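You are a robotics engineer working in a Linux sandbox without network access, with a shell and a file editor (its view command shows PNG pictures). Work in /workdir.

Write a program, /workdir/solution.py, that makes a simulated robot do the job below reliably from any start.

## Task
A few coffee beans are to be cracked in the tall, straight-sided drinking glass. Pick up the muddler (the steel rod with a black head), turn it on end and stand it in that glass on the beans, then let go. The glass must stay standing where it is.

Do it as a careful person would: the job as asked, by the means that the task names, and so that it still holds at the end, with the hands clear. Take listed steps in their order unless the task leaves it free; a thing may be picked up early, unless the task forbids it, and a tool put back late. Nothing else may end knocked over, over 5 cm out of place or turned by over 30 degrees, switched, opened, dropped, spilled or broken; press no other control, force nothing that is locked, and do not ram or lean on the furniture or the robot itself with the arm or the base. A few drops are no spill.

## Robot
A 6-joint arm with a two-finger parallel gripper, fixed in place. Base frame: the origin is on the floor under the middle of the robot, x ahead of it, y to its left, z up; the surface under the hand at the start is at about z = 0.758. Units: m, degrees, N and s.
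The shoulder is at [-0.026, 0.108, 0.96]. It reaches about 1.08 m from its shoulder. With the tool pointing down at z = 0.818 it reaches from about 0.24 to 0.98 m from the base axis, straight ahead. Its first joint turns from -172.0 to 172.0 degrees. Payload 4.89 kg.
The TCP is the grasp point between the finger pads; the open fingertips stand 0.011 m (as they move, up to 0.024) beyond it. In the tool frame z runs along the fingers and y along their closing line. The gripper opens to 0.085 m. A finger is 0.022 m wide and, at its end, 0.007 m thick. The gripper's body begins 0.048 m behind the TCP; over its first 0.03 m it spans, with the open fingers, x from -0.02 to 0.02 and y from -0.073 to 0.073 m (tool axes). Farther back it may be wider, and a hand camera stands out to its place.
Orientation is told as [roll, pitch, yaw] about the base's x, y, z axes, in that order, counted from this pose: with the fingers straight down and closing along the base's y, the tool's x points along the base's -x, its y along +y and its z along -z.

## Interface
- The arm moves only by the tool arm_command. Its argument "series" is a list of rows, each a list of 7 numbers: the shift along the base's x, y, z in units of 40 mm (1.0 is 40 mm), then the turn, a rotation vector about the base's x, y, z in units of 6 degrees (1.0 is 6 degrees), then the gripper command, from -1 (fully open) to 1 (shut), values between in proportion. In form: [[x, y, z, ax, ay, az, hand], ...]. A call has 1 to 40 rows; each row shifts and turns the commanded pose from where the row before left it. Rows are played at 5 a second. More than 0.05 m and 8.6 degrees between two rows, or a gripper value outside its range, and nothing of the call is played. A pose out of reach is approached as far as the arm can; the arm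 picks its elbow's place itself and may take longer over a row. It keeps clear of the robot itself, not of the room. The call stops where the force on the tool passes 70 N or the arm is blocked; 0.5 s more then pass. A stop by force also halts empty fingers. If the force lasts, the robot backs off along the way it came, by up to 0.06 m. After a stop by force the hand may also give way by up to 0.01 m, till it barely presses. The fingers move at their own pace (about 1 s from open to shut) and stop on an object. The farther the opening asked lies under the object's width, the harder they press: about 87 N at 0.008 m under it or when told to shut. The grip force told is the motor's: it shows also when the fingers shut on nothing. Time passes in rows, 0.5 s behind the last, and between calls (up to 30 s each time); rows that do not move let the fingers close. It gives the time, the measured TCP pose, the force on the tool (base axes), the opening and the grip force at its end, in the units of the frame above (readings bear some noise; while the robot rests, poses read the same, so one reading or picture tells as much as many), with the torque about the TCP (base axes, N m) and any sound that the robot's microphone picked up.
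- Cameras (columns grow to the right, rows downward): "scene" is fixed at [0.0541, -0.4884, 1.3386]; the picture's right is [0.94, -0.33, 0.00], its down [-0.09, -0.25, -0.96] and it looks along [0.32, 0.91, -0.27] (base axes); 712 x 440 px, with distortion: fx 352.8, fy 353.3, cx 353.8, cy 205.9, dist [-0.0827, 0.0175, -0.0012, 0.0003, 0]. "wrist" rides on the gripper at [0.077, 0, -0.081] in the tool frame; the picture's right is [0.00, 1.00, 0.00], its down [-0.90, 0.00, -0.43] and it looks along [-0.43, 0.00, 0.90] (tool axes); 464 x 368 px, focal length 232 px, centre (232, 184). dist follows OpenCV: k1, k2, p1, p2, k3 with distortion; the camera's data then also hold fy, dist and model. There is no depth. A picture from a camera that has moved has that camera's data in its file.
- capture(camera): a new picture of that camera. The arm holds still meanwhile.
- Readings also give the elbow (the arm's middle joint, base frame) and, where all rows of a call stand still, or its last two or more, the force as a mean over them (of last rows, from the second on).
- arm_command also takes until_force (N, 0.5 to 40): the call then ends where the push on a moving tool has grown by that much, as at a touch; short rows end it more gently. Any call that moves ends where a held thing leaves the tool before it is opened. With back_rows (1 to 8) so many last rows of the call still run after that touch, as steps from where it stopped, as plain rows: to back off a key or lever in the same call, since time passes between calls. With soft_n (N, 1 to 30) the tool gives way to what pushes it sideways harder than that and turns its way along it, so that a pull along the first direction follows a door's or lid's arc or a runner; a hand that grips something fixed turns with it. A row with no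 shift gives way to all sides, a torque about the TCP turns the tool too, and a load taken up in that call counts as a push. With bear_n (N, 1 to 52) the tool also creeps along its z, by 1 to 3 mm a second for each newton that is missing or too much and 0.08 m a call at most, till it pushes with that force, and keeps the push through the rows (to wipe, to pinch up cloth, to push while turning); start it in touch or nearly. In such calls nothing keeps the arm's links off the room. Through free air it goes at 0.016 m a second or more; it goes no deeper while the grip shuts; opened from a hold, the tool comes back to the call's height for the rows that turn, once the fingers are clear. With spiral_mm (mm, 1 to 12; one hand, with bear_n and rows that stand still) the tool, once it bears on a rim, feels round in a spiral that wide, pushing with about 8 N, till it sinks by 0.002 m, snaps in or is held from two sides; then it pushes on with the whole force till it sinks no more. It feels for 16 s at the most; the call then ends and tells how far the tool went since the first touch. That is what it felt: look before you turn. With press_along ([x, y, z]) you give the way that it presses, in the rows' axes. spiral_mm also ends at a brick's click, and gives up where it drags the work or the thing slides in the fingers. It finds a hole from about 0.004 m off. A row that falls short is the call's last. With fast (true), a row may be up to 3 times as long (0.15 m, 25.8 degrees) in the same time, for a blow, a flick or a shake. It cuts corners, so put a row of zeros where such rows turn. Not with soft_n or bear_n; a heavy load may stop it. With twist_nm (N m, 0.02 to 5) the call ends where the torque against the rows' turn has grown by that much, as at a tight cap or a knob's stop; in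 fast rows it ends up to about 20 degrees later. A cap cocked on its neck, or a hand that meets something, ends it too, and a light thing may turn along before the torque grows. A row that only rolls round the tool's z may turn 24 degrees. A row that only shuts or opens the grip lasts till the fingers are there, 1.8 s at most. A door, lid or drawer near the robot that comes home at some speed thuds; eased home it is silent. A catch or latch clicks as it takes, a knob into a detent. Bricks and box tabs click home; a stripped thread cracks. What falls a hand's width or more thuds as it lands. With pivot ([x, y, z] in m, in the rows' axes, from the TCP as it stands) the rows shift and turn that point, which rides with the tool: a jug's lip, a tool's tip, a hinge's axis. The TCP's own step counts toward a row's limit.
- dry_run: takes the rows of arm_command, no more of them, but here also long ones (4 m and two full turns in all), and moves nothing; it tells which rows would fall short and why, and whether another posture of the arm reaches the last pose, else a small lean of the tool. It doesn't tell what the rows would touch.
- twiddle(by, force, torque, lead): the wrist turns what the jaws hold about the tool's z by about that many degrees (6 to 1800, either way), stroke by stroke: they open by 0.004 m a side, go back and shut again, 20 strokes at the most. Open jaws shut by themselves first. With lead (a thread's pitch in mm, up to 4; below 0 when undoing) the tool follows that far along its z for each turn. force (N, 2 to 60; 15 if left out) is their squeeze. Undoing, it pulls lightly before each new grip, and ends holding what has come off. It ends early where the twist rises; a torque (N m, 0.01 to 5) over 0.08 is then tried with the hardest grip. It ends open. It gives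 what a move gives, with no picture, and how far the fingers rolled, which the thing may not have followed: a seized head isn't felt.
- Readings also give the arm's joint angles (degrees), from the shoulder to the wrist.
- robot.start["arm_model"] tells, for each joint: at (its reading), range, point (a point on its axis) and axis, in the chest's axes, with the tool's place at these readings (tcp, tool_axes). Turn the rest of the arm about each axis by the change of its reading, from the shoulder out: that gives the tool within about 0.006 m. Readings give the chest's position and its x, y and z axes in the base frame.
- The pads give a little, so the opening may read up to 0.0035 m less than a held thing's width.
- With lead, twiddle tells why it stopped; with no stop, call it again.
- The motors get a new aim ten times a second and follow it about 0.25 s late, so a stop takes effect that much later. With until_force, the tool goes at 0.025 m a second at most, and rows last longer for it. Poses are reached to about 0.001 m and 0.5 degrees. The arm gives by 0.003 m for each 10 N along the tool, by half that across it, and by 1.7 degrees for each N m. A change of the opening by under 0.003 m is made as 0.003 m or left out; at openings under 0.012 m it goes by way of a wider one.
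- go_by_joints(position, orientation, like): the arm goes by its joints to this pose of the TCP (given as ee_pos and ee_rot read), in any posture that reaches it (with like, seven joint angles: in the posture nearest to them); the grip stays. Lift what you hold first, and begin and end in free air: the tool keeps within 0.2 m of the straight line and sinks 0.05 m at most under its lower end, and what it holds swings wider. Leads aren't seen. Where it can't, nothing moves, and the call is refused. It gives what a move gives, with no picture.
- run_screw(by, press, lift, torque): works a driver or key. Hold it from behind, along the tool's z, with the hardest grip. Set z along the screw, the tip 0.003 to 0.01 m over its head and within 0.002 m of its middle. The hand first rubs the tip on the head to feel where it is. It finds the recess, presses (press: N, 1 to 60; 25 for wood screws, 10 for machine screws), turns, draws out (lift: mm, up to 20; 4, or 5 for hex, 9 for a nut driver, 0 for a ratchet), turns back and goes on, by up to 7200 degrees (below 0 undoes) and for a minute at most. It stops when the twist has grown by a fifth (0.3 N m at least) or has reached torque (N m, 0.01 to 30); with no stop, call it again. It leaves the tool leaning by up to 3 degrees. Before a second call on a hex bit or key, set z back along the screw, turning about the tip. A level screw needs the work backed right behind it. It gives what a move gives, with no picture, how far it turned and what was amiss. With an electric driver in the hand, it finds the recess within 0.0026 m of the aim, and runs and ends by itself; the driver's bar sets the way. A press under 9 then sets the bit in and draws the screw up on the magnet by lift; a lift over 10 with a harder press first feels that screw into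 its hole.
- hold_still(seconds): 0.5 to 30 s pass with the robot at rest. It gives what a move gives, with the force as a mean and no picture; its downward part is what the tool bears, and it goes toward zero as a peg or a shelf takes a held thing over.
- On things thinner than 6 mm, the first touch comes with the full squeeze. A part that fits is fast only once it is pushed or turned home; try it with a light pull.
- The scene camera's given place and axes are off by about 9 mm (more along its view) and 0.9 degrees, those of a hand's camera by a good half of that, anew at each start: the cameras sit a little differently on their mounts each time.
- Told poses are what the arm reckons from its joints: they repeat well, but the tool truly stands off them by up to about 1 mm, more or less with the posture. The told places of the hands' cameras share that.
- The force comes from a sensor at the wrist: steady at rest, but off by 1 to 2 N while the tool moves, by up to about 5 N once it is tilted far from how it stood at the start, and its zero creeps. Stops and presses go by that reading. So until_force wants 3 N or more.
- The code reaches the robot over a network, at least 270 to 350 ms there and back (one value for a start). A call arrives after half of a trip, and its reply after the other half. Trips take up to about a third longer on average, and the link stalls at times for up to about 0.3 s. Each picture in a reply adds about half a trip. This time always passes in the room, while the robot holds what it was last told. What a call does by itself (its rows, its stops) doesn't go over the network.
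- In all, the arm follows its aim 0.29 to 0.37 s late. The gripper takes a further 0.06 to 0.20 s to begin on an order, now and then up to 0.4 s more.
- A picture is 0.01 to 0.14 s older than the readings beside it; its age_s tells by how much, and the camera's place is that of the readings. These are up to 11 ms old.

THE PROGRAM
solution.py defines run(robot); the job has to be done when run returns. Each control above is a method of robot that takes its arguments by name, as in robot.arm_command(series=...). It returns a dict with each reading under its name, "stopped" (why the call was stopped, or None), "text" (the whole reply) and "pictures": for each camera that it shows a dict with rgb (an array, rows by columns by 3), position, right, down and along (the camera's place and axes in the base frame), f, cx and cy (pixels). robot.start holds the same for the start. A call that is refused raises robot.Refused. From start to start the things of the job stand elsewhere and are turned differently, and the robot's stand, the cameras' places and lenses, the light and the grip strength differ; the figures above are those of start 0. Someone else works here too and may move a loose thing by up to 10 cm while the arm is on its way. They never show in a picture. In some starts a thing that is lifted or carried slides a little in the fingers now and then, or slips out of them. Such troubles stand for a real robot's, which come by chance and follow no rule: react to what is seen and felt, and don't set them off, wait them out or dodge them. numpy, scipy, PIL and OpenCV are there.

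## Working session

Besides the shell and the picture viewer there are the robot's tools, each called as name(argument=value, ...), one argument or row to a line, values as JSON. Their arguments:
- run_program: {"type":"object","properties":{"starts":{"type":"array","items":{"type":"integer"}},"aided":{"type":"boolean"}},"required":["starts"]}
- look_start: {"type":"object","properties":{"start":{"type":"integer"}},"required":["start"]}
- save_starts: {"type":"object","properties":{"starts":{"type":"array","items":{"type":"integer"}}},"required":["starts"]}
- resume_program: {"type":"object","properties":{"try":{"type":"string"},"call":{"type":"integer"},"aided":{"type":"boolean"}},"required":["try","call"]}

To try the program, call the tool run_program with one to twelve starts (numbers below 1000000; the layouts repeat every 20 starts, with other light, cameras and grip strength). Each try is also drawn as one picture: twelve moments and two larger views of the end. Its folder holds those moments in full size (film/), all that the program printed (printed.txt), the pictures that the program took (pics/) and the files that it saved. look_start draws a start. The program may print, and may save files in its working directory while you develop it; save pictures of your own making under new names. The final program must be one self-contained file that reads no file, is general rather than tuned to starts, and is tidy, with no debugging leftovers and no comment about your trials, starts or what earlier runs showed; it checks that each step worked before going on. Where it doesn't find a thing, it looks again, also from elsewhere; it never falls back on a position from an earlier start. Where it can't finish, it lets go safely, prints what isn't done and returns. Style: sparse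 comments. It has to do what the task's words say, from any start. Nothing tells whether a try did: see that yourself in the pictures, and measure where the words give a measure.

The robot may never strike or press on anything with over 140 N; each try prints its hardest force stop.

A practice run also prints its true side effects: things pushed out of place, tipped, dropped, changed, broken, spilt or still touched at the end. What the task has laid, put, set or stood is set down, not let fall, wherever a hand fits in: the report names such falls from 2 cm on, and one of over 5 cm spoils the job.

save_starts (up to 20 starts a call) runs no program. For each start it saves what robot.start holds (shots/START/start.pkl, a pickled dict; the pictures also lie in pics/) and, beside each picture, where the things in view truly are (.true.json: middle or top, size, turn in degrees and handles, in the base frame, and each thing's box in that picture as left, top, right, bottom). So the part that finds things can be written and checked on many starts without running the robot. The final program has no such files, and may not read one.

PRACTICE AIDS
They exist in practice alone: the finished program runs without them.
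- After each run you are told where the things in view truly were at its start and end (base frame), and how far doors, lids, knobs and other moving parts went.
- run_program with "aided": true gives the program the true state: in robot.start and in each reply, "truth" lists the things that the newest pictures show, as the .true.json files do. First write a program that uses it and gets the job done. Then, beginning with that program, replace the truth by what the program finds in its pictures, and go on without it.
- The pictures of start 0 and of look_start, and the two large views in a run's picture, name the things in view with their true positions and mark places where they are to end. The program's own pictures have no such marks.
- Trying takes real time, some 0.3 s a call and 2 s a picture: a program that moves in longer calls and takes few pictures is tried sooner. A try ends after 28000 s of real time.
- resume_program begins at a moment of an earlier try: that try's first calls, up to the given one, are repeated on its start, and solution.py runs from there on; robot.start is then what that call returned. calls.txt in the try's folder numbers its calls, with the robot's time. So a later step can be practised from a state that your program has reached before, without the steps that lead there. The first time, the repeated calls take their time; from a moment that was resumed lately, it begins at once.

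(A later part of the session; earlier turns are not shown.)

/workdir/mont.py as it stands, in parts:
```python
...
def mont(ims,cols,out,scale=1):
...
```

run_program(
  starts=[1000,1001,1002,1003,1004,1005,1006,1007,1008,1009,1010,1011],
)

```text
start 1000: the program ran to its end; ended at 142 s after 65 calls; force stops 0; side effects: none; picture: runs/017_start1000/film.png
truly, at the start (base frame, m): steel muddler middle [0.783, 0.42, 0.771], turned -74.0 degrees; serving glass top [0.747, -0.039, 0.772], turned -160.0 degrees; tall glass middle [0.747, -0.039, 0.833], turned -160.0 degrees
truly, at the end (base frame, m): steel muddler middle [0.759, -0.047, 0.88], turned -161.0 degrees; serving glass top [0.747, -0.039, 0.772], turned -160.0 degrees; tall glass middle [0.747, -0.039, 0.833], turned -160.0 degrees; grey plastic tub middle [0.962, -0.113, 0.819], turned -51.0 degrees; blue-handled spoon middle [1.029, 0.005, 0.846], turned 129.0 degrees; long steel spoon middle [1.036, -0.037, 0.826], turned -51.0 degrees; dish rack middle [1.034, -0.138, 0.831], turned -51.0 degrees; green plastic spoon middle [1.049, 0.026, 0.835], turned 129.0 degrees; filter lid middle [0.94, 0.315, 0.98], turned -51.0 degrees; cork stopper middle [1.079, 0.251, 0.984], turned -51.0 degrees; coffee drip filter middle [0.94, 0.315, 0.924], turned -51.0 degrees; steel drain tray middle [1.045, -0.148, 0.766], turned -51.0 degrees; filter plate middle [0.94, 0.315, 0.88], turned -51.0 degrees
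The muddler stands in the glass.

start 1001: the program ran to its end; ended at 134 s after 59 calls; force stops 0; side effects: none; picture: runs/017_start1001/film.png
truly, at the start (base frame, m): steel muddler middle [0.786, 0.398, 0.768], turned -74.0 degrees; serving glass top [0.579, 0.226, 0.769], turned -127.0 degrees; tall glass middle [0.579, 0.226, 0.83], turned -127.0 degrees; clear plastic cup middle [0.825, 0.318, 0.804], turned -31.0 degrees; cloth bag middle [0.614, 0.566, 0.786]; round wooden board middle [0.662, 0.537, 0.768], turned -51.0 degrees; drawstring middle [0.514, 0.572, 0.763]; coffee drip filter middle [0.944, 0.295, 0.92], turned -51.0 degrees; filter plate middle [0.944, 0.295, 0.877], turned -51.0 degrees
truly, at the end (base frame, m): steel muddler middle [0.568, 0.22, 0.875], turned -150.0 degrees; serving glass top [0.578, 0.226, 0.769], turned -127.0 degrees; tall glass middle [0.578, 0.226, 0.83], turned -127.0 degrees; filter lid middle [0.944, 0.295, 0.977], turned -51.0 degrees; clear plastic cup middle [0.825, 0.318, 0.804], turned -31.0 degrees; coffee drip filter middle [0.944, 0.295, 0.92], turned -51.0 degrees; filter plate middle [0.944, 0.295, 0.877], turned -51.0 degrees
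The muddler stands in the glass.

start 1002: the program ran to its end; ended at 133 s after 60 calls; force stops 0; side effects: none; picture: runs/017_start1002/film.png
truly, at the start (base frame, m): steel muddler middle [0.766, 0.52, 0.782], turned -66.0 degrees; serving glass top [0.747, 0.148, 0.783], turned 148.0 degrees; tall glass middle [0.747, 0.148, 0.844], turned 148.0 degrees; clear plastic cup middle [0.816, 0.446, 0.818], turned -23.0 degrees
truly, at the end (base frame, m): steel muddler middle [0.761, 0.147, 0.889], turned -160.0 degrees; serving glass top [0.749, 0.149, 0.783], turned 148.0 degrees; tall glass middle [0.749, 0.149, 0.844], turned 148.0 degrees; filter lid middle [0.937, 0.44, 0.991], turned -43.0 degrees; coffee drip filter middle [0.937, 0.44, 0.934], turned -43.0 degrees; blue-handled spoon middle [1.071, 0.146, 0.857], turned 137.0 degrees; filter plate middle [0.937, 0.44, 0.891], turned -43.0 degrees; grey plastic tub middle [1.022, 0.019, 0.83], turned -43.0 degrees; clear plastic cup middle [0.816, 0.446, 0.818], turned -23.0 degrees; cork stopper middle [1.084, 0.397, 0.995], turned -43.0 degrees; long steel spoon middle [1.084, 0.106, 0.837], turned -43.0 degrees
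The muddler stands in the glass.

start 1003: the program ran to its end; ended at 136 s after 60 calls; force stops 0; side effects: none; picture: runs/017_start1003/film.png
truly, at the start (base frame, m): steel muddler middle [0.792, 0.5, 0.768], turned -71.0 degrees; serving glass top [0.492, 0.33, 0.769], turned 124.0 degrees; drawstring middle [0.512, 0.661, 0.763]; milk frother middle [0.376, 0.866, 0.778], turned -26.0 degrees; tall glass middle [0.492, 0.33, 0.83], turned 124.0 degrees; frother button middle [0.386, 0.877, 0.791], slid to -0.0 (shut 0.0, open 0.001); power button middle [0.432, 0.846, 0.772], slid to -0.0 (shut 0.0, open 0.001); cloth bag middle [0.612, 0.659, 0.786]
truly, at the end (base frame, m): steel muddler middle [0.481, 0.318, 0.875], turned -133.0 degrees; serving glass top [0.488, 0.328, 0.769], turned 124.0 degrees; tall glass middle [0.488, 0.328, 0.83], turned 124.0 degrees
truly, parts that move: frother button slides from 0 (shut) to 1 (open) mm: -0 at the start, -0 to -0 on the way, -0 at the end; power button slides from 0 (shut) to 1 (open) mm: -0 at the start, -0 to -0 on the way, -0 at the end
The muddler stands in the glass.

start 1004: the program ran to its end; ended at 128 s after 59 calls; force stops 0; side effects: none; picture: runs/017_start1004/film.png
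truly, at the start (base frame, m): steel muddler middle [0.762, 0.475, 0.767], turned -68.0 degrees; tall glass middle [0.482, 0.324, 0.83], turned -100.0 degrees; drawstring middle [0.472, 0.618, 0.762]; cloth bag middle [0.573, 0.623, 0.785]
truly, at the end (base frame, m): steel muddler middle [0.47, 0.316, 0.877], turned -127.0 degrees; tall glass middle [0.482, 0.324, 0.83], turned -100.0 degrees
truly, parts that move: tare button slides from 0 (shut) to 1 (open) mm: -0 at the start, -0 to -0 on the way, -0 at the end
The muddler stands in the glass.

start 1005: the program ran to its end; ended at 138 s after 59 calls; force stops 0; side effects: none; picture: runs/017_start1005/film.png
truly, at the start (base frame, m): steel muddler middle [0.721, 0.56, 0.766], turned -65.0 degrees; serving glass top [0.741, 0.287, 0.767], turned 128.0 degrees; drawstring middle [0.426, 0.691, 0.761]
truly, at the end (base frame, m): steel muddler middle [0.748, 0.296, 0.873], turned -153.0 degrees; serving glass top [0.741, 0.287, 0.767], turned 128.0 degrees; filter lid middle [0.893, 0.482, 0.975], turned -42.0 degrees; tall glass middle [0.741, 0.287, 0.828], turned 128.0 degrees; coffee drip filter middle [0.893, 0.482, 0.919], turned -42.0 degrees; filter plate middle [0.893, 0.482, 0.875], turned -42.0 degrees; clear plastic cup middle [0.772, 0.487, 0.803], turned -22.0 degrees; cork stopper middle [1.041, 0.441, 0.979], turned -42.0 degrees; measuring jug middle [0.876, 0.473, 0.812], turned -152.0 degrees; blue-handled spoon middle [1.031, 0.19, 0.841], turned 138.0 degrees; plastic tumbler middle [1.018, 0.589, 1.121], turned -42.0 degrees; syrup cap middle [0.951, 0.602, 0.932], turned -36.0 degrees; plastic tumbler middle [1.096, 0.519, 1.121], turned -42.0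 degrees; long steel spoon middle [1.045, 0.15, 0.822], turned -42.0 degrees; corked glass bottle middle [1.041, 0.441, 0.861], turned -42.0 degrees
The muddler stands in the glass.

start 1006: the program ran to its end; ended at 160 s after 77 calls; force stops 0; side effects: none; picture: runs/017_start1006/film.png
truly, at the start (base frame, m): steel muddler middle [0.76, 0.432, 0.78], turned -69.0 degrees; serving glass top [0.859, 0.104, 0.782], turned 56.0 degrees; tall glass middle [0.859, 0.104, 0.843], turned 56.0 degrees; filter lid middle [0.926, 0.341, 0.989], turned -47.0 degrees; clear plastic cup middle [0.805, 0.354, 0.817], turned -27.0 degrees; coffee drip filter middle [0.926, 0.341, 0.933], turned -47.0 degrees; filter plate middle [0.926, 0.341, 0.89], turned -47.0 degrees
truly, at the end (base frame, m): steel muddler middle [0.872, 0.105, 0.889], turned -166.0 degrees; serving glass top [0.859, 0.104, 0.782], turned 56.0 degrees; tall glass middle [0.859, 0.104, 0.843], turned 56.0 degrees; filter lid middle [0.926, 0.341, 0.989], turned -47.0 degrees; coffee drip filter middle [0.926, 0.341, 0.933], turned -47.0 degrees; cork stopper middle [1.069, 0.288, 0.994], turned -47.0 degrees; blue-handled spoon middle [1.04, 0.039, 0.855], turned 133.0 degrees; filter plate middle [0.926, 0.341, 0.89], turned -47.0 degrees; long steel spoon middle [1.05, -0.002, 0.836], turned -47.0 degrees; grey plastic tub middle [0.983, -0.085, 0.828], turned -47.0 degrees; clear plastic cup middle [0.805, 0.354, 0.817], turned -27.0 degrees; measuring jug middle [0.908, 0.333, 0.826], turned -157.0 degrees; green plastic spoon middle [1.058, 0.061, 0.845], turned 133.0 degrees; plastic tumbler middle [1.131, 0.361, 1.135], turned -47.0 degrees; corked glass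 bottle middle [1.069, 0.288, 0.875], turned -47.0 degrees; dish rack middle [1.058, -0.104, 0.84], turned -47.0 degrees
The muddler stands in the glass.

start 1007: the program ran to its end; ended at 128 s after 59 calls; force stops 0; side effects: none; picture: runs/017_start1007/film.png
truly, at the start (base frame, m): steel muddler middle [0.772, 0.398, 0.776], turned -73.0 degrees; serving glass top [0.704, 0.229, 0.777], turned -141.0 degrees; drawstring middle [0.497, 0.568, 0.771]; cloth bag middle [0.598, 0.563, 0.794]; tall glass middle [0.704, 0.229, 0.838], turned -141.0 degrees; round wooden board middle [0.646, 0.535, 0.776], turned -50.0 degrees; tare button middle [0.463, 0.669, 0.78], slid to -0.0 (shut 0.0, open 0.001)
truly, at the end (base frame, m): steel muddler middle [0.691, 0.226, 0.885], turned -141.0 degrees; serving glass top [0.704, 0.229, 0.777], turned -141.0 degrees; filter lid middle [0.931, 0.297, 0.985], turned -50.0 degrees; tall glass middle [0.704, 0.229, 0.838], turned -141.0 degrees; coffee drip filter middle [0.931, 0.297, 0.929], turned -50.0 degrees; clear plastic cup middle [0.812, 0.318, 0.813], turned -30.0 degrees; filter plate middle [0.931, 0.297, 0.885], turned -50.0 degrees; measuring jug middle [0.913, 0.291, 0.822], turned -160.0 degrees; plastic tumbler middle [1.006, 0.463, 1.131], turned -50.0 degrees; cork stopper middle [1.072, 0.236, 0.989], turned -50.0 degrees; syrup cap middle [1.005, 0.407, 0.942], turned -44.0 degrees; carton cap middle [0.948, 0.498, 0.958], turned -32.0 degrees; carton cap middle [0.891, 0.539, 0.942], turned -30.0 degrees; plastic tumbler middle [1.07, 0.386, 1.131], turned -50.0 degrees
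truly, parts that move: tare button slides from 0 (shut) to 1 (open) mm: -0 at the start, -0 to -0 on the way, -0 at the end
The muddler stands in the glass.

start 1008: the program ran to its end; ended at 128 s after 59 calls; force stops 0; side effects: none; picture: runs/017_start1008/film.png
truly, at the start (base frame, m): steel muddler middle [0.729, 0.512, 0.77], turned -63.0 degrees; serving glass top [0.599, 0.303, 0.771], turned 56.0 degrees; tall glass middle [0.599, 0.303, 0.832], turned 56.0 degrees; clear plastic cup middle [0.783, 0.44, 0.807], turned -20.0 degrees; cloth bag middle [0.529, 0.644, 0.788]
truly, at the end (base frame, m): steel muddler middle [0.586, 0.297, 0.88], turned -128.0 degrees; serving glass top [0.599, 0.303, 0.771], turned 56.0 degrees; tall glass middle [0.599, 0.303, 0.832], turned 56.0 degrees; filter lid middle [0.904, 0.44, 0.979], turned -40.0 degrees; clear plastic cup middle [0.783, 0.44, 0.807], turned -20.0 degrees; coffee drip filter middle [0.904, 0.44, 0.923], turned -40.0 degrees; filter plate middle [0.904, 0.44, 0.879], turned -40.0 degrees
The muddler stands in the glass.

start 1009: the program ran to its end; ended at 149 s after 68 calls; force stops 0; side effects: none; picture: runs/017_start1009/film.png
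truly, at the start (base frame, m): steel muddler middle [0.793, 0.493, 0.775], turned -66.0 degrees; serving glass top [0.843, 0.18, 0.776], turned -14.0 degrees; drawstring middle [0.5, 0.629, 0.77]
truly, at the end (base frame, m): steel muddler middle [0.853, 0.182, 0.882], turned -144.0 degrees; serving glass top [0.843, 0.18, 0.776], turned -14.0 degrees; tall glass middle [0.843, 0.18, 0.837], turned -14.0 degrees; filter lid middle [0.964, 0.412, 0.984], turned -43.0 degrees; coffee drip filter middle [0.964, 0.412, 0.928], turned -43.0 degrees; filter plate middle [0.964, 0.412, 0.884], turned -43.0 degrees; clear plastic cup middle [0.843, 0.419, 0.812], turned -23.0 degrees; cork stopper middle [1.111, 0.369, 0.988], turned -43.0 degrees; blue-handled spoon middle [1.096, 0.118, 0.85], turned 137.0 degrees; measuring jug middle [0.947, 0.404, 0.821], turned -153.0 degrees; grey plastic tub middle [1.047, -0.009, 0.823], turned -43.0 degrees; long steel spoon middle [1.109, 0.078, 0.83], turned -43.0 degrees
The muddler stands in the glass.

start 1010: the program ran to its end; ended at 133 s after 60 calls; force stops 0; side effects: none; picture: runs/017_start1010/film.png
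truly, at the start (base frame, m): steel muddler middle [0.748, 0.556, 0.78], turned -66.0 degrees; serving glass top [0.788, 0.313, 0.781], turned -107.0 degrees
truly, at the end (base frame, m): steel muddler middle [0.796, 0.32, 0.887], turned -133.0 degrees; serving glass top [0.788, 0.313, 0.781], turned -107.0 degrees; filter lid middle [0.919, 0.474, 0.989], turned -43.0 degrees; tall glass middle [0.788, 0.313, 0.842], turned -107.0 degrees; coffee drip filter middle [0.919, 0.474, 0.933], turned -43.0 degrees; filter plate middle [0.919, 0.474, 0.889], turned -43.0 degrees; clear plastic cup middle [0.797, 0.481, 0.817], turned -23.0 degrees; cork stopper middle [1.065, 0.429, 0.993], turned -43.0 degrees; measuring jug middle [0.901, 0.465, 0.826], turned -153.0 degrees; blue-handled spoon middle [1.049, 0.179, 0.855], turned 137.0 degrees; syrup cap middle [0.979, 0.592, 0.946], turned -37.0 degrees; plastic tumbler middle [1.046, 0.578, 1.135], turned -43.0 degrees; plastic tumbler middle [1.122, 0.506, 1.135], turned -43.0 degrees; corked glass bottle middle [1.065, 0.429, 0.875], turned -43.0 degrees; carton cap middle [0.912, 0.676, 0.962], turned -25.0 degrees; long steel spoon middle [1.062, 0.138, 0.835], turned -43.0 degrees
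The muddler stands in the glass.

start 1011: the program ran to its end; ended at 138 s after 60 calls; force stops 0; side effects: none; picture: runs/017_start1011/film.png
truly, at the start (base frame, m): steel muddler middle [0.776, 0.381, 0.765], turned -71.0 degrees; serving glass top [0.673, 0.072, 0.766], turned -169.0 degrees; drawstring middle [0.497, 0.544, 0.76]; cloth bag middle [0.597, 0.541, 0.783]; tare button middle [0.46, 0.643, 0.769], slid to -0.0 (shut 0.0, open 0.001); round wooden board middle [0.646, 0.515, 0.765], turned -48.0 degrees; power button middle [0.419, 0.73, 0.769], slid to -0.0 (shut 0.0, open 0.001); kitchen scale middle [0.51, 0.72, 0.764], turned -65.0 degrees; milk frother middle [0.362, 0.75, 0.775], turned -26.0 degrees; wire clasp middle [0.681, 0.757, 0.907], turned to -0.0 degrees (shut 0.0, open 100.0); swing stopper middle [0.691, 0.766, 0.962], turned to 0.0 degrees (shut 0.0, open 110.0); phone middle [0.332, 0.836, 0.79], turned 2.0 degrees; swing-top bottle middle [0.691, 0.766, 0.855], turned -48.0 degrees
truly, at the end (base frame, m): steel muddler middle [0.658, 0.069, 0.875], turned -162.0 degrees; serving glass top [0.673, 0.072, 0.766], turned -169.0 degrees; tall glass middle [0.673, 0.072, 0.827], turned -169.0 degrees; filter lid middle [0.939, 0.285, 0.974], turned -48.0 degrees; coffee drip filter middle [0.939, 0.285, 0.918], turned -48.0 degrees; clear plastic cup middle [0.818, 0.303, 0.802], turned -28.0 degrees; filter plate middle [0.939, 0.285, 0.874], turned -48.0 degrees
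truly, parts that move: tare button slides from 0 (shut) to 1 (open) mm: -0 at the start, -0 to -0 on the way, -0 at the end; power button slides from 0 (shut) to 1 (open) mm: -0 at the start, -0 to -0 on the way, -0 at the end; wire clasp turns from 0 (shut) to 100 (open) degrees: -0 at the start, -0 to -0 on the way, -0 at the end; swing stopper turns from 0 (shut) to 110 (open) degrees: 0 at the start, 0 to 0 on the way, 0 at the end
The muddler stands in the glass.
```

```bash
cd /workdir && cp solution.py final_v1.py; for s in 1006 1009 1000; do echo == $s; cut -c1-70 runs/017_start$s/calls.txt | tail -n +30 | awk '{printf "%s | ", $0} END{print ""}' | sed 's/arm_command/mv/g' | cut -c1-2500; ls runs/017_start$s/pics | grep png | tr '\n' ' '; done; cat mont.py
```

```text
== 1006
30 67.6 s mv | 31 68.0 s capture | 32 72.9 s mv | 33 73.2 s capture | 34 77.2 s mv | 35 81.2 s mv | 36 82.4 s mv | 37 84.5 s mv | 38 90.6 s mv | 39 95.2 s mv | 40 95.5 s capture | 41 97.9 s mv | 42 98.3 s capture | 43 99.6 s mv | 44 103.3 s mv | 45 103.7 s capture | 46 105.0 s mv | 47 112.3 s mv | 48 113.6 s hold_still | 49 115.4 s mv | 50 117.3 s mv | 51 119.2 s mv | 52 121.2 s mv | 53 121.4 s capture | 54 123.8 s mv | 55 124.0 s capture | 56 125.9 s mv | 57 126.2 s capture | 58 129.5 s hold_still | 59 129.8 s capture | 60 132.8 s hold_still | 61 133.0 s capture | 62 136.0 s hold_still | 63 136.3 s capture | 64 139.3 s hold_still | 65 139.6 s capture | 66 142.7 s hold_still | 67 143.0 s capture | 68 146.0 s hold_still | 69 146.3 s capture | 70 149.3 s hold_still | 71 149.7 s capture | 72 152.6 s hold_still | 73 152.9 s capture | 74 155.9 s hold_still | 75 156.3 s capture | 76 159.3 s hold_still | 77 159.6 s capture | 
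000_scene.png 000_wrist.png 002_wrist.png 005_wrist.png 007_wrist.png 010_wrist.png 012_wrist.png 015_wrist.png 018_wrist.png 020_wrist.png 023_wrist.png 038_wrist.png 040_wrist.png 043_wrist.png 052_wrist.png 055_wrist.png 059_wrist.png 069_wrist.png 071_wrist.png 074_wrist.png 076_wrist.png 079_wrist.png 081_wrist.png 083_wrist.png 086_wrist.png 088_wrist.png 090_wrist.png 093_wrist.png 095_wrist.png 097_wrist.png == 1009
30 63.4 s mv | 31 64.8 s mv | 32 66.4 s mv | 33 69.2 s mv | 34 73.3 s mv | 35 73.7 s capture | 36 77.9 s mv | 37 78.2 s capture | 38 83.2 s mv | 39 83.6 s capture | 40 87.6 s mv | 41 91.8 s mv | 42 93.0 s mv | 43 94.9 s mv | 44 101.0 s mv | 45 105.5 s mv | 46 105.9 s capture | 47 108.1 s mv | 48 108.5 s capture | 49 110.0 s mv | 50 113.6 s mv | 51 114.0 s capture | 52 115.5 s mv | 53 124.5 s mv | 54 126.8 s mv | 55 128.2 s hold_still | 56 130.2 s mv | 57 132.2 s mv | 58 134.3 s mv | 59 136.3 s mv | 60 136.6 s capture | 61 138.9 s mv | 62 139.3 s capture | 63 141.2 s mv | 64 141.5 s capture | 65 144.8 s hold_still | 66 145.1 s capture | 67 148.1 s hold_still | 68 148.4 s capture | 
000_scene.png 000_wrist.png 002_wrist.png 005_wrist.png 007_wrist.png 010_wrist.png 012_wrist.png 015_wrist.png 018_wrist.png 020_wrist.png 023_wrist.png 025_wrist.png 028_wrist.png 030_wrist.png 046_wrist.png 048_wrist.png 051_wrist.png 060_wrist.png 063_wrist.png 066_wrist.png 078_wrist.png 080_wrist.png 083_wrist.png 085_wrist.png 088_wrist.png == 1000
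30 70.5 s mv | 31 70.8 s capture | 32 75.9 s mv | 33 76.2 s capture | 34 80.1 s mv | 35 84.3 s mv | 36 85.5 s mv | 37 87.2 s mv | 38 93.4 s mv | 39 99.3 s mv | 40 99.6 s capture | 41 101.8 s mv | 42 102.2 s capture | 43 103.6 s mv | 44 107.3 s mv | 45 107.6 s capture | 46 109.0 s mv | 47 116.1 s mv | 48 117.4 s hold_still | 49 119.0 s mv | 50 121.0 s mv | 51 122.9 s mv | 52 125.0 s mv | 53 125.4 s capture | 54 127.7 s mv | 55 128.1 s capture | 56 130.0 s mv | 57 130.4 s capture | 58 132.8 s mv | 59 133.1 s capture | 60 135.5 s mv | 61 135.8 s capture | 62 137.7 s mv | 63 138.0 s capture | 64 141.3 s hold_still | 65 141.6 s capture | 
000_scene.png 000_wrist.png 002_wrist.png 005_wrist.png 007_wrist.png 010_wrist.png 012_wrist.png 015_wrist.png 018_wrist.png 020_wrist.png 023_wrist.png 039_wrist.png 041_wrist.png 044_wrist.png 054_wrist.png 056_wrist.png 060_wrist.png 070_wrist.png 072_wrist.png 075_wrist.png 077_wrist.png 079_wrist.png 082_wrist.png 084_wrist.png import sys,glob,numpy as np,cv2
def mont(ims,cols,out,scale=1):
    h=max(i.shape[0] for i in ims);w=max(i.shape[1] for i in ims)
    rows=(len(ims)+cols-1)//cols
    M=np.zeros((rows*h,cols*w,3),np.uint8)
    for k,i in enumerate(ims):
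        if i.ndim==2:i=np.dstack([i]*3)
        M[k//cols*h:k//cols*h+i.shape[0],k%cols*w:k%cols*w+i.shape[1]]=i
    if scale!=1:M=cv2.resize(M,None,fx=scale,fy=scale,interpolation=cv2.INTER_AREA if scale<1 else cv2.INTER_CUBIC)
    cv2.imwrite(out,M[...,::-1])
if __name__=='__main__':
    mont([cv2.imread(f)[...,::-1] for f in sys.argv[4:]],int(sys.argv[2]),sys.argv[1],float(sys.argv[3]))
```

```bash
cd /workdir && python3 - <<'E'
import cv2,numpy as np,glob
from mont import mont
fs=sorted(glob.glob('runs/017_start1006/pics/*_wrist.png'))[-11:]
ims=[cv2.imread(f)[...,::-1] for f in fs]
cr=[i[80:240,172:292] for i in ims]
df=[np.clip(128+2*(b.astype(int)-a),0,255).astype(np.uint8) for a,b in zip(cr,cr[1:])]
fs=sorted(glob.glob('runs/017_start1000/pics/*_wrist.png'))[-7:]
c2=[cv2.imread(f)[...,::-1][80:240,172:292] for f in fs]
mont(cr[:3]+cr[-3:]+df[:3]+df[-3:]+c2[:6],6,'tmp_m.png',2)
E
```

```text
(no output)
```

View /workdir/tmp_m.png

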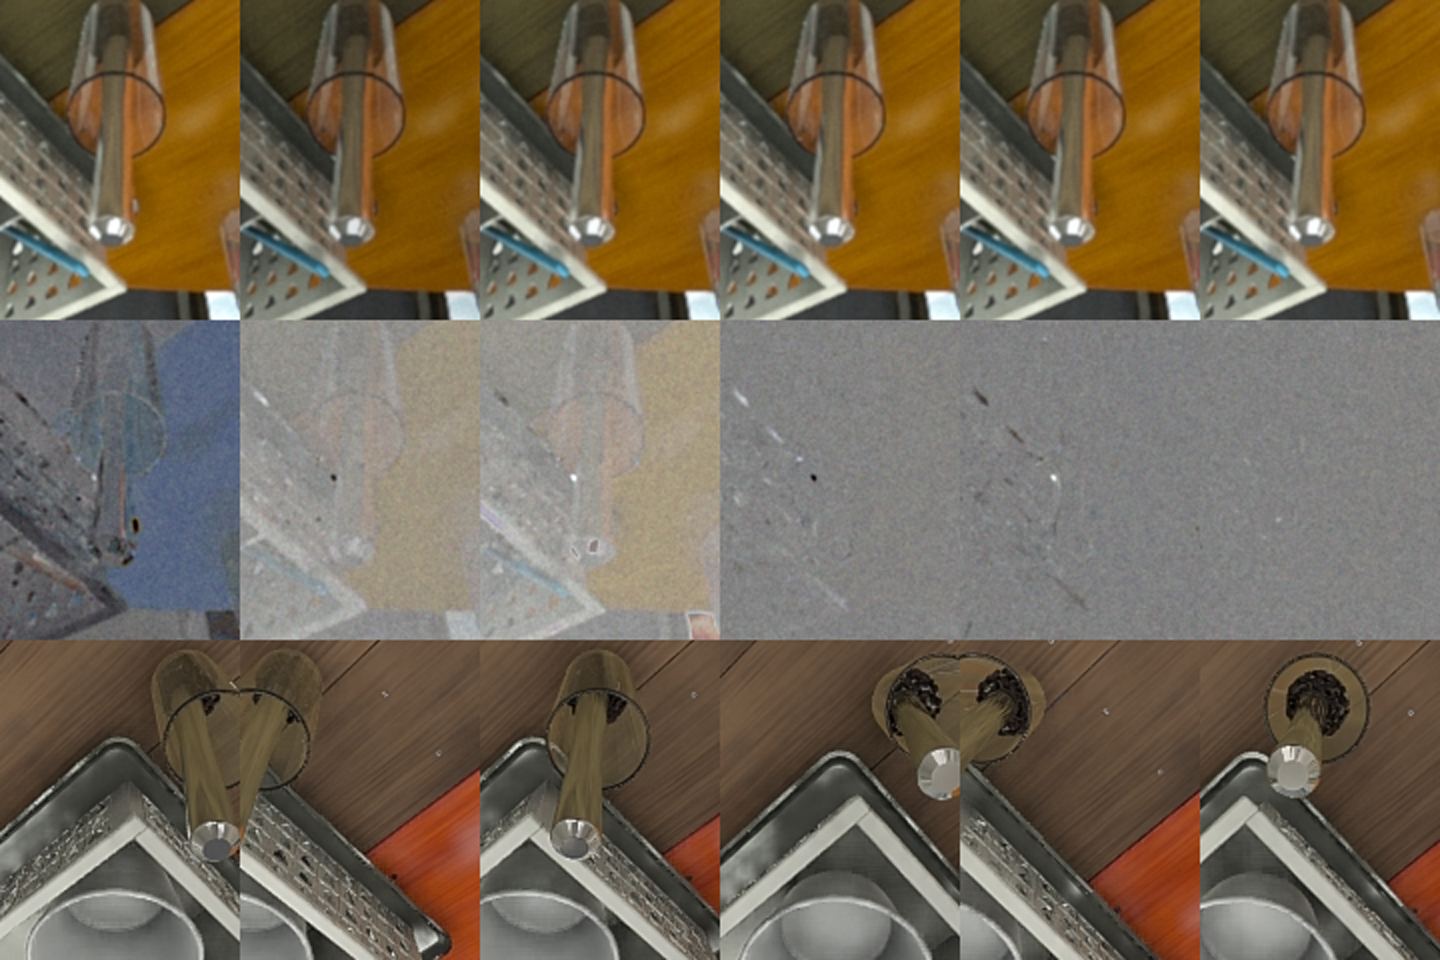

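run_program(
  starts=[1012,1013,1014,1015,1016,1017,1018,1019,271823,314164,577215,693152],
)

```text
start 1012: the program ran to its end; ended at 133 s after 60 calls; force stops 0; side effects: none; picture: runs/018_start1012/film.png
truly, at the start (base frame, m): steel muddler middle [0.735, 0.426, 0.777], turned -72.0 degrees; serving glass top [0.448, 0.298, 0.778], turned 58.0 degrees; tall glass middle [0.448, 0.298, 0.839], turned 58.0 degrees; drawstring middle [0.459, 0.592, 0.772]; cloth bag middle [0.559, 0.588, 0.795]; round wooden board middle [0.607, 0.561, 0.777], turned -49.0 degrees; tare button middle [0.423, 0.692, 0.781], slid to -0.0 (shut 0.0, open 0.001); clear plastic cup middle [0.777, 0.346, 0.814], turned -29.0 degrees
truly, at the end (base frame, m): steel muddler middle [0.462, 0.3, 0.886], turned -131.0 degrees; serving glass top [0.449, 0.298, 0.778], turned 58.0 degrees; tall glass middle [0.449, 0.298, 0.839], turned 58.0 degrees
truly, parts that move: tare button slides from 0 (shut) to 1 (open) mm: -0 at the start, -0 to -0 on the way, -0 at the end
The muddler stands in the glass.

start 1013: the program ran to its end; ended at 137 s after 60 calls; force stops 0; side effects: none; picture: runs/018_start1013/film.png
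truly, at the start (base frame, m): steel muddler middle [0.717, 0.566, 0.777], turned -62.0 degrees; serving glass top [0.656, 0.242, 0.778], turned -73.0 degrees; tall glass middle [0.656, 0.242, 0.839], turned -73.0 degrees; drawstring middle [0.415, 0.682, 0.772]; cloth bag middle [0.515, 0.696, 0.795]; clear plastic cup middle [0.771, 0.495, 0.813], turned -19.0 degrees; round wooden board middle [0.567, 0.677, 0.777], turned -39.0 degrees
truly, at the end (base frame, m): steel muddler middle [0.644, 0.235, 0.886], turned -147.0 degrees; serving glass top [0.656, 0.242, 0.778], turned -73.0 degrees; tall glass middle [0.656, 0.242, 0.839], turned -73.0 degrees; filter lid middle [0.892, 0.496, 0.986], turned -39.0 degrees; coffee drip filter middle [0.892, 0.496, 0.929], turned -39.0 degrees; clear plastic cup middle [0.771, 0.495, 0.813], turned -19.0 degrees; filter plate middle [0.892, 0.496, 0.886], turned -39.0 degrees
The muddler stands in the glass.

start 1014: the program ran to its end; ended at 134 s after 59 calls; force stops 0; side effects: none; picture: runs/018_start1014/film.png
truly, at the start (base frame, m): steel muddler middle [0.776, 0.508, 0.771], turned -65.0 degrees; serving glass top [0.593, 0.256, 0.772], turned 118.0 degrees; drawstring middle [0.48, 0.638, 0.766]; cloth bag middle [0.58, 0.647, 0.789]; tare button middle [0.432, 0.732, 0.775], slid to -0.0 (shut 0.0, open 0.001); tall glass middle [0.593, 0.256, 0.833], turned 118.0 degrees; round wooden board middle [0.632, 0.626, 0.771], turned -42.0 degrees; power button middle [0.382, 0.814, 0.775], slid to -0.0 (shut 0.0, open 0.001); milk frother middle [0.323, 0.827, 0.781], turned -20.0 degrees
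truly, at the end (base frame, m): steel muddler middle [0.58, 0.253, 0.88], turned -136.0 degrees; serving glass top [0.593, 0.256, 0.772], turned 118.0 degrees; tall glass middle [0.593, 0.256, 0.833], turned 118.0 degrees; filter lid middle [0.948, 0.43, 0.98], turned -42.0 degrees; clear plastic cup middle [0.827, 0.434, 0.808], turned -22.0 degrees
truly, parts that move: tare button slides from 0 (shut) to 1 (open) mm: -0 at the start, -0 to -0 on the way, -0 at the end; power button slides from 0 (shut) to 1 (open) mm: -0 at the start, -0 to -0 on the way, -0 at the end
The muddler stands in the glass.

start 1015: the program ran to its end; ended at 131 s after 61 calls; force stops 0; side effects: none; picture: runs/018_start1015/film.png
truly, at the start (base frame, m): steel muddler middle [0.76, 0.513, 0.77], turned -64.0 degrees; serving glass top [0.537, 0.375, 0.772], turned -10.0 degrees; drawstring middle [0.461, 0.637, 0.765]; tare button middle [0.411, 0.73, 0.774], slid to -0.0 (shut 0.0, open 0.001); tall glass middle [0.537, 0.375, 0.833], turned -10.0 degrees; milk frother middle [0.3, 0.823, 0.78], turned -18.0 degrees; power button middle [0.359, 0.811, 0.774], slid to -0.0 (shut 0.0, open 0.001); cloth bag middle [0.561, 0.648, 0.788]
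truly, at the end (base frame, m): steel muddler middle [0.542, 0.386, 0.879], turned -127.0 degrees; serving glass top [0.537, 0.375, 0.772], turned -10.0 degrees; tall glass middle [0.537, 0.375, 0.833], turned -10.0 degrees; clear plastic cup middle [0.812, 0.441, 0.807], turned -21.0 degrees; cloth bag middle [0.561, 0.648, 0.788]; filter lid middle [0.934, 0.44, 0.979], turned -41.0 degrees; drawstring middle [0.461, 0.637, 0.765]; round wooden board middle [0.613, 0.628, 0.77], turned -41.0 degrees
truly, parts that move: tare button slides from 0 (shut) to 1 (open) mm: -0 at the start, -0 to -0 on the way, -0 at the end; power button slides from 0 (shut) to 1 (open) mm: -0 at the start, -0 to -0 on the way, -0 at the end
The muddler stands in the glass.

start 1016: the program ran to its end; ended at 131 s after 59 calls; force stops 0; side effects: none; picture: runs/018_start1016/film.png
truly, at the start (base frame, m): steel muddler middle [0.744, 0.584, 0.782], turned -65.0 degrees; serving glass top [0.772, 0.174, 0.784], turned 97.0 degrees
truly, at the end (base frame, m): steel muddler middle [0.764, 0.165, 0.889], turned -152.0 degrees; serving glass top [0.772, 0.174, 0.784], turned 97.0 degrees; tall glass middle [0.772, 0.174, 0.845], turned 97.0 degrees; blue-handled spoon middle [1.056, 0.215, 0.857], turned 138.0 degrees; filter lid middle [0.917, 0.507, 0.991], turned -42.0 degrees; grey plastic tub middle [1.009, 0.088, 0.831], turned -42.0 degrees; long steel spoon middle [1.069, 0.176, 0.838], turned -42.0 degrees; coffee drip filter middle [0.917, 0.507, 0.935], turned -42.0 degrees; filter plate middle [0.917, 0.507, 0.892], turned -42.0 degrees; cork stopper middle [1.064, 0.466, 0.996], turned -42.0 degrees; dish rack middle [1.085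, 0.075, 0.842], turned -42.0 degrees
The muddler stands in the glass.

start 1017: the program ran to its end; ended at 144 s after 65 calls; force stops 0; side effects: none; picture: runs/018_start1017/film.png
truly, at the start (base frame, m): steel muddler middle [0.815, 0.368, 0.772], turned -74.0 degrees; serving glass top [0.793, -0.028, 0.773], turned -5.0 degrees
truly, at the end (base frame, m): steel muddler middle [0.779, -0.028, 0.882], turned -163.0 degrees; serving glass top [0.793, -0.028, 0.773], turned -5.0 degrees; tall glass middle [0.793, -0.028, 0.834], turned -5.0 degrees; filter lid middle [0.973, 0.264, 0.981], turned -51.0 degrees; blue-handled spoon middle [1.062, -0.047, 0.847], turned 129.0 degrees; grey plastic tub middle [0.995, -0.165, 0.82], turned -51.0 degrees; coffee drip filter middle [0.973, 0.264, 0.925], turned -51.0 degrees; long steel spoon middle [1.069, -0.088, 0.827], turned -51.0 degrees; filter plate middle [0.973, 0.264, 0.881], turned -51.0 degrees; cork stopper middle [1.111, 0.2, 0.985], turned -51.0 degrees; green plastic spoon middle [1.082, -0.026, 0.836], turned 129.0 degrees; dish rack middle [1.068, -0.19, 0.832], turned -51.0 degrees; clear plastic cup middle [0.853, 0.287, 0.809], turned -31.0 degrees
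truly, parts that move: tare button slides from 0 (shut) to 1 (open) mm: -0 at the start, -0 to -0 on the way, -0 at the end
The muddler stands in the glass.

start 1018: the program ran to its end; ended at 132 s after 60 calls; force stops 0; side effects: none; picture: runs/018_start1018/film.png
truly, at the start (base frame, m): steel muddler middle [0.781, 0.497, 0.764], turned -70.0 degrees; serving glass top [0.687, 0.32, 0.766], turned 128.0 degrees
truly, at the end (base frame, m): steel muddler middle [0.695, 0.331, 0.874], turned -140.0 degrees; serving glass top [0.687, 0.32, 0.766], turned 128.0 degrees; tall glass middle [0.687, 0.32, 0.827], turned 128.0 degrees; filter lid middle [0.945, 0.404, 0.974], turned -47.0 degrees; coffee drip filter middle [0.945, 0.404, 0.917], turned -47.0 degrees; clear plastic cup middle [0.825, 0.419, 0.801], turned -27.0 degrees; filter plate middle [0.945, 0.404, 0.874], turned -47.0 degrees; measuring jug middle [0.927, 0.397, 0.811], turned -157.0 degrees; plastic tumbler middle [1.011, 0.573, 1.12], turned -47.0 degrees; syrup cap middle [1.013, 0.518, 0.931], turned -41.0 degrees; carton cap middle [0.951, 0.606, 0.946], turned -29.0 degrees; carton cap middle [0.892, 0.644, 0.931], turned -27.0 degrees; cork stopper middle [1.088, 0.35, 0.978], turned -47.0 degrees; plastic tumbler middle [1.079, 0.5, 1.12], turned -47.0 degrees
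The muddler stands in the glass.

start 1019: the program ran to its end; ended at 136 s after 60 calls; force stops 0; side effects: none; picture: runs/018_start1019/film.png
truly, at the start (base frame, m): steel muddler middle [0.808, 0.482, 0.78], turned -70.0 degrees; serving glass top [0.759, 0.061, 0.782], turned -66.0 degrees; tall glass middle [0.759, 0.061, 0.843], turned -66.0 degrees
truly, at the end (base frame, m): steel muddler middle [0.761, 0.073, 0.89], turned -157.0 degrees; serving glass top [0.759, 0.061, 0.782], turned -66.0 degrees; tall glass middle [0.759, 0.061, 0.843], turned -66.0 degrees; grey plastic tub middle [1.028, -0.036, 0.828], turned -47.0 degrees; filter lid middle [0.973, 0.39, 0.989], turned -47.0 degrees; blue-handled spoon middle [1.086, 0.087, 0.855], turned 133.0 degrees; coffee drip filter middle [0.973, 0.39, 0.933], turned -47.0 degrees; long steel spoon middle [1.096, 0.046, 0.836], turned -47.0 degrees
The muddler stands in the glass.

start 271823: the program ran to its end; ended at 134 s after 60 calls; force stops 0; side effects: none; picture: runs/018_start271823/film.png
truly, at the start (base frame, m): steel muddler middle [0.792, 0.5, 0.768], turned -71.0 degrees; serving glass top [0.492, 0.33, 0.769], turned 124.0 degrees; tall glass middle [0.492, 0.33, 0.83], turned 124.0 degrees; drawstring middle [0.512, 0.661, 0.763]
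truly, at the end (base frame, m): steel muddler middle [0.499, 0.339, 0.876], turned -139.0 degrees; serving glass top [0.492, 0.331, 0.769], turned 124.0 degrees; tall glass middle [0.492, 0.331, 0.83], turned 124.0 degrees
The muddler stands in the glass.

start 314164: the program ran to its end; ended at 130 s after 59 calls; force stops 0; side effects: none; picture: runs/018_start314164/film.png
truly, at the start (base frame, m): steel muddler middle [0.762, 0.475, 0.767], turned -68.0 degrees; tall glass middle [0.482, 0.324, 0.83], turned -100.0 degrees
truly, at the end (base frame, m): steel muddler middle [0.474, 0.312, 0.877], turned -127.0 degrees; tall glass middle [0.482, 0.324, 0.83], turned -100.0 degrees
truly, parts that move: tare button slides from 0 (shut) to 1 (open) mm: -0 at the start, -0 to -0 on the way, -0 at the end
The muddler stands in the glass.

start 577215: the program ran to its end; ended at 137 s after 59 calls; force stops 0; side effects: none; picture: runs/018_start577215/film.png
truly, at the start (base frame, m): steel muddler middle [0.76, 0.513, 0.77], turned -64.0 degrees; serving glass top [0.537, 0.375, 0.772], turned -10.0 degrees; tall glass middle [0.537, 0.375, 0.833], turned -10.0 degrees; drawstring middle [0.461, 0.637, 0.765]; tare button middle [0.411, 0.73, 0.774], slid to -0.0 (shut 0.0, open 0.001); cloth bag middle [0.561, 0.648, 0.788]; milk frother middle [0.3, 0.823, 0.78], turned -18.0 degrees; power button middle [0.359, 0.811, 0.774], slid to -0.0 (shut 0.0, open 0.001); round wooden board middle [0.613, 0.628, 0.77], turned -41.0 degrees
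truly, at the end (base frame, m): steel muddler middle [0.524, 0.377, 0.88], turned -105.0 degrees; serving glass top [0.537, 0.375, 0.772], turned -10.0 degrees; tall glass middle [0.537, 0.375, 0.833], turned -10.0 degrees; clear plastic cup middle [0.812, 0.441, 0.807], turned -21.0 degrees; cloth bag middle [0.561, 0.648, 0.788]; filter lid middle [0.934, 0.44, 0.979], turned -41.0 degrees; drawstring middle [0.461, 0.637, 0.765]; round wooden board middle [0.613, 0.628, 0.77], turned -41.0 degrees
truly, parts that move: tare button slides from 0 (shut) to 1 (open) mm: -0 at the start, -0 to -0 on the way, -0 at the end; power button slides from 0 (shut) to 1 (open) mm: -0 at the start, -0 to -0 on the way, -0 at the end
The muddler stands in the glass.

start 693152: the program ran to its end; ended at 133 s after 60 calls; force stops 0; side effects: none; picture: runs/018_start693152/film.png
truly, at the start (base frame, m): steel muddler middle [0.735, 0.426, 0.777], turned -72.0 degrees; tall glass middle [0.448, 0.298, 0.839], turned 58.0 degrees; clear plastic cup middle [0.777, 0.346, 0.814], turned -29.0 degrees; filter lid middle [0.896, 0.327, 0.986], turned -49.0 degrees; coffee drip filter middle [0.896, 0.327, 0.93], turned -49.0 degrees; filter plate middle [0.896, 0.327, 0.886], turned -49.0 degrees; measuring jug middle [0.878, 0.32, 0.823], turned -159.0 degrees; round wooden board middle [0.607, 0.561, 0.777], turned -49.0 degrees; cloth bag middle [0.559, 0.588, 0.795]; carton cap middle [0.853, 0.568, 0.943], turned -29.0 degrees; carton cap middle [0.91, 0.528, 0.959], turned -31.0 degrees; syrup cap middle [0.968, 0.438, 0.943], turned -43.0 degrees; condensed milk carton middle [0.854, 0.57, 0.865], turned -29.0 degrees
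truly, at the end (base frame, m): steel muddler middle [0.436, 0.29, 0.887], turned -123.0 degrees; tall glass middle [0.448, 0.298, 0.839], turned 58.0 degrees
truly, parts that move: tare button slides from 0 (shut) to 1 (open) mm: -0 at the start, -0 to -0 on the way, -0 at the end
The muddler stands in the glass.
```

```bash
cd /workdir && cmp solution.py final_v1.py && echo same && python3 - <<'E'
import cv2,numpy as np,glob
from mont import mont
ims=[]
for d in sorted(glob.glob('runs/01[78]_start*')):
    f=sorted(glob.glob(d+'/pics/*_wrist.png'))[-1]
    i=np.ascontiguousarray(cv2.imread(f)[...,::-1][55:225,180:284])
    cv2.putText(i,d.split('start')[1],(2,10),0,0.35,(255,255,0),1); ims.append(i)
mont(ims,8,'tmp_m.png',1.8)
E
cat runs/01[78]_start*/printed.txt | sort | uniq -c
```

```text
same
     24 The muddler stands in the glass.
```

View /workdir/tmp_m.png

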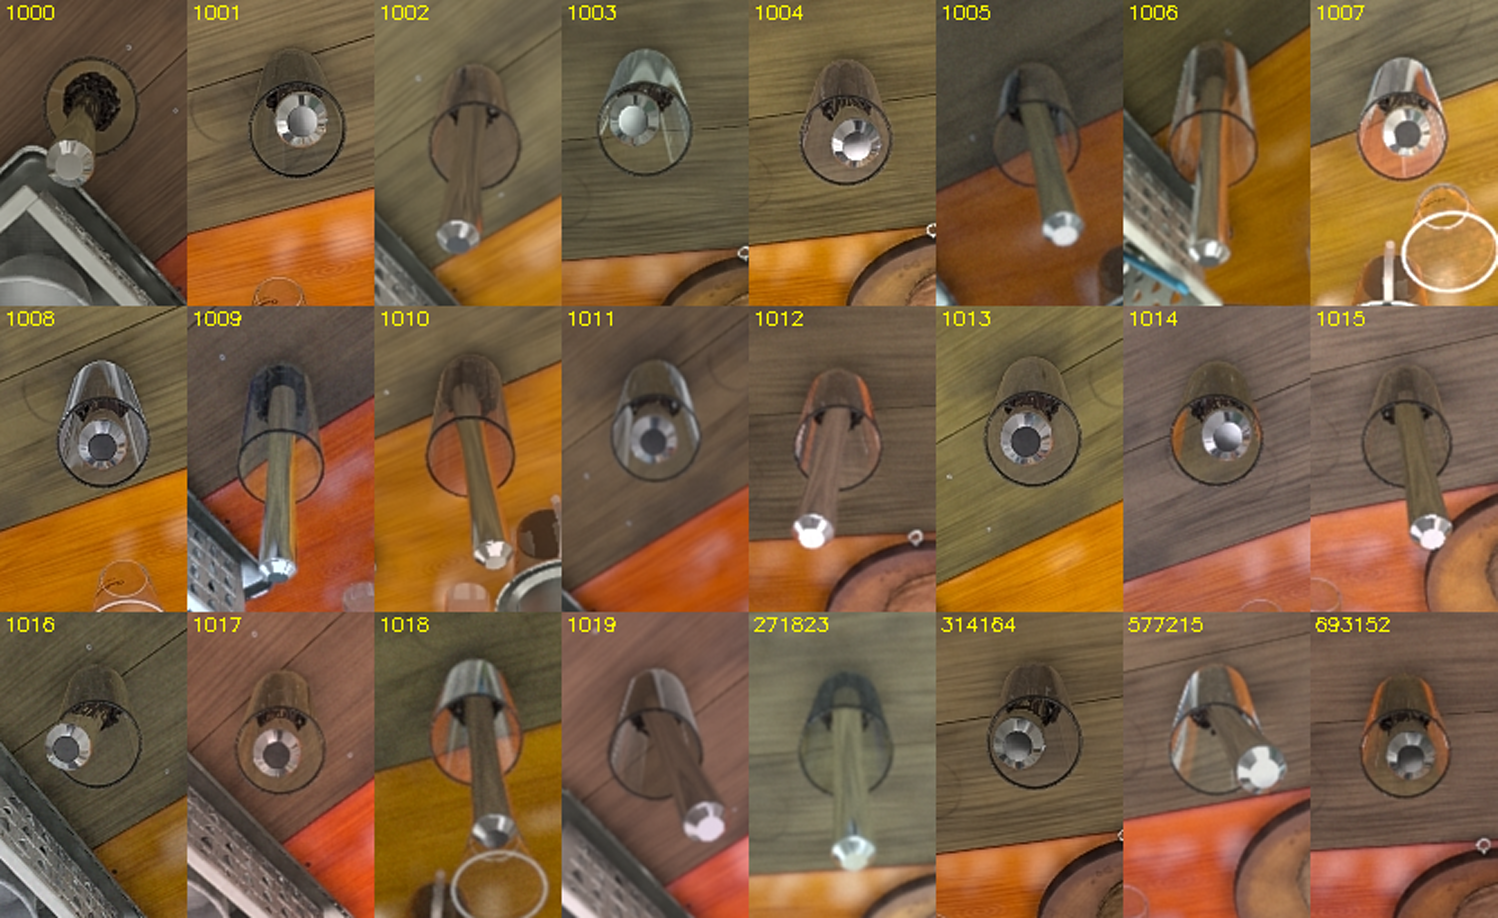

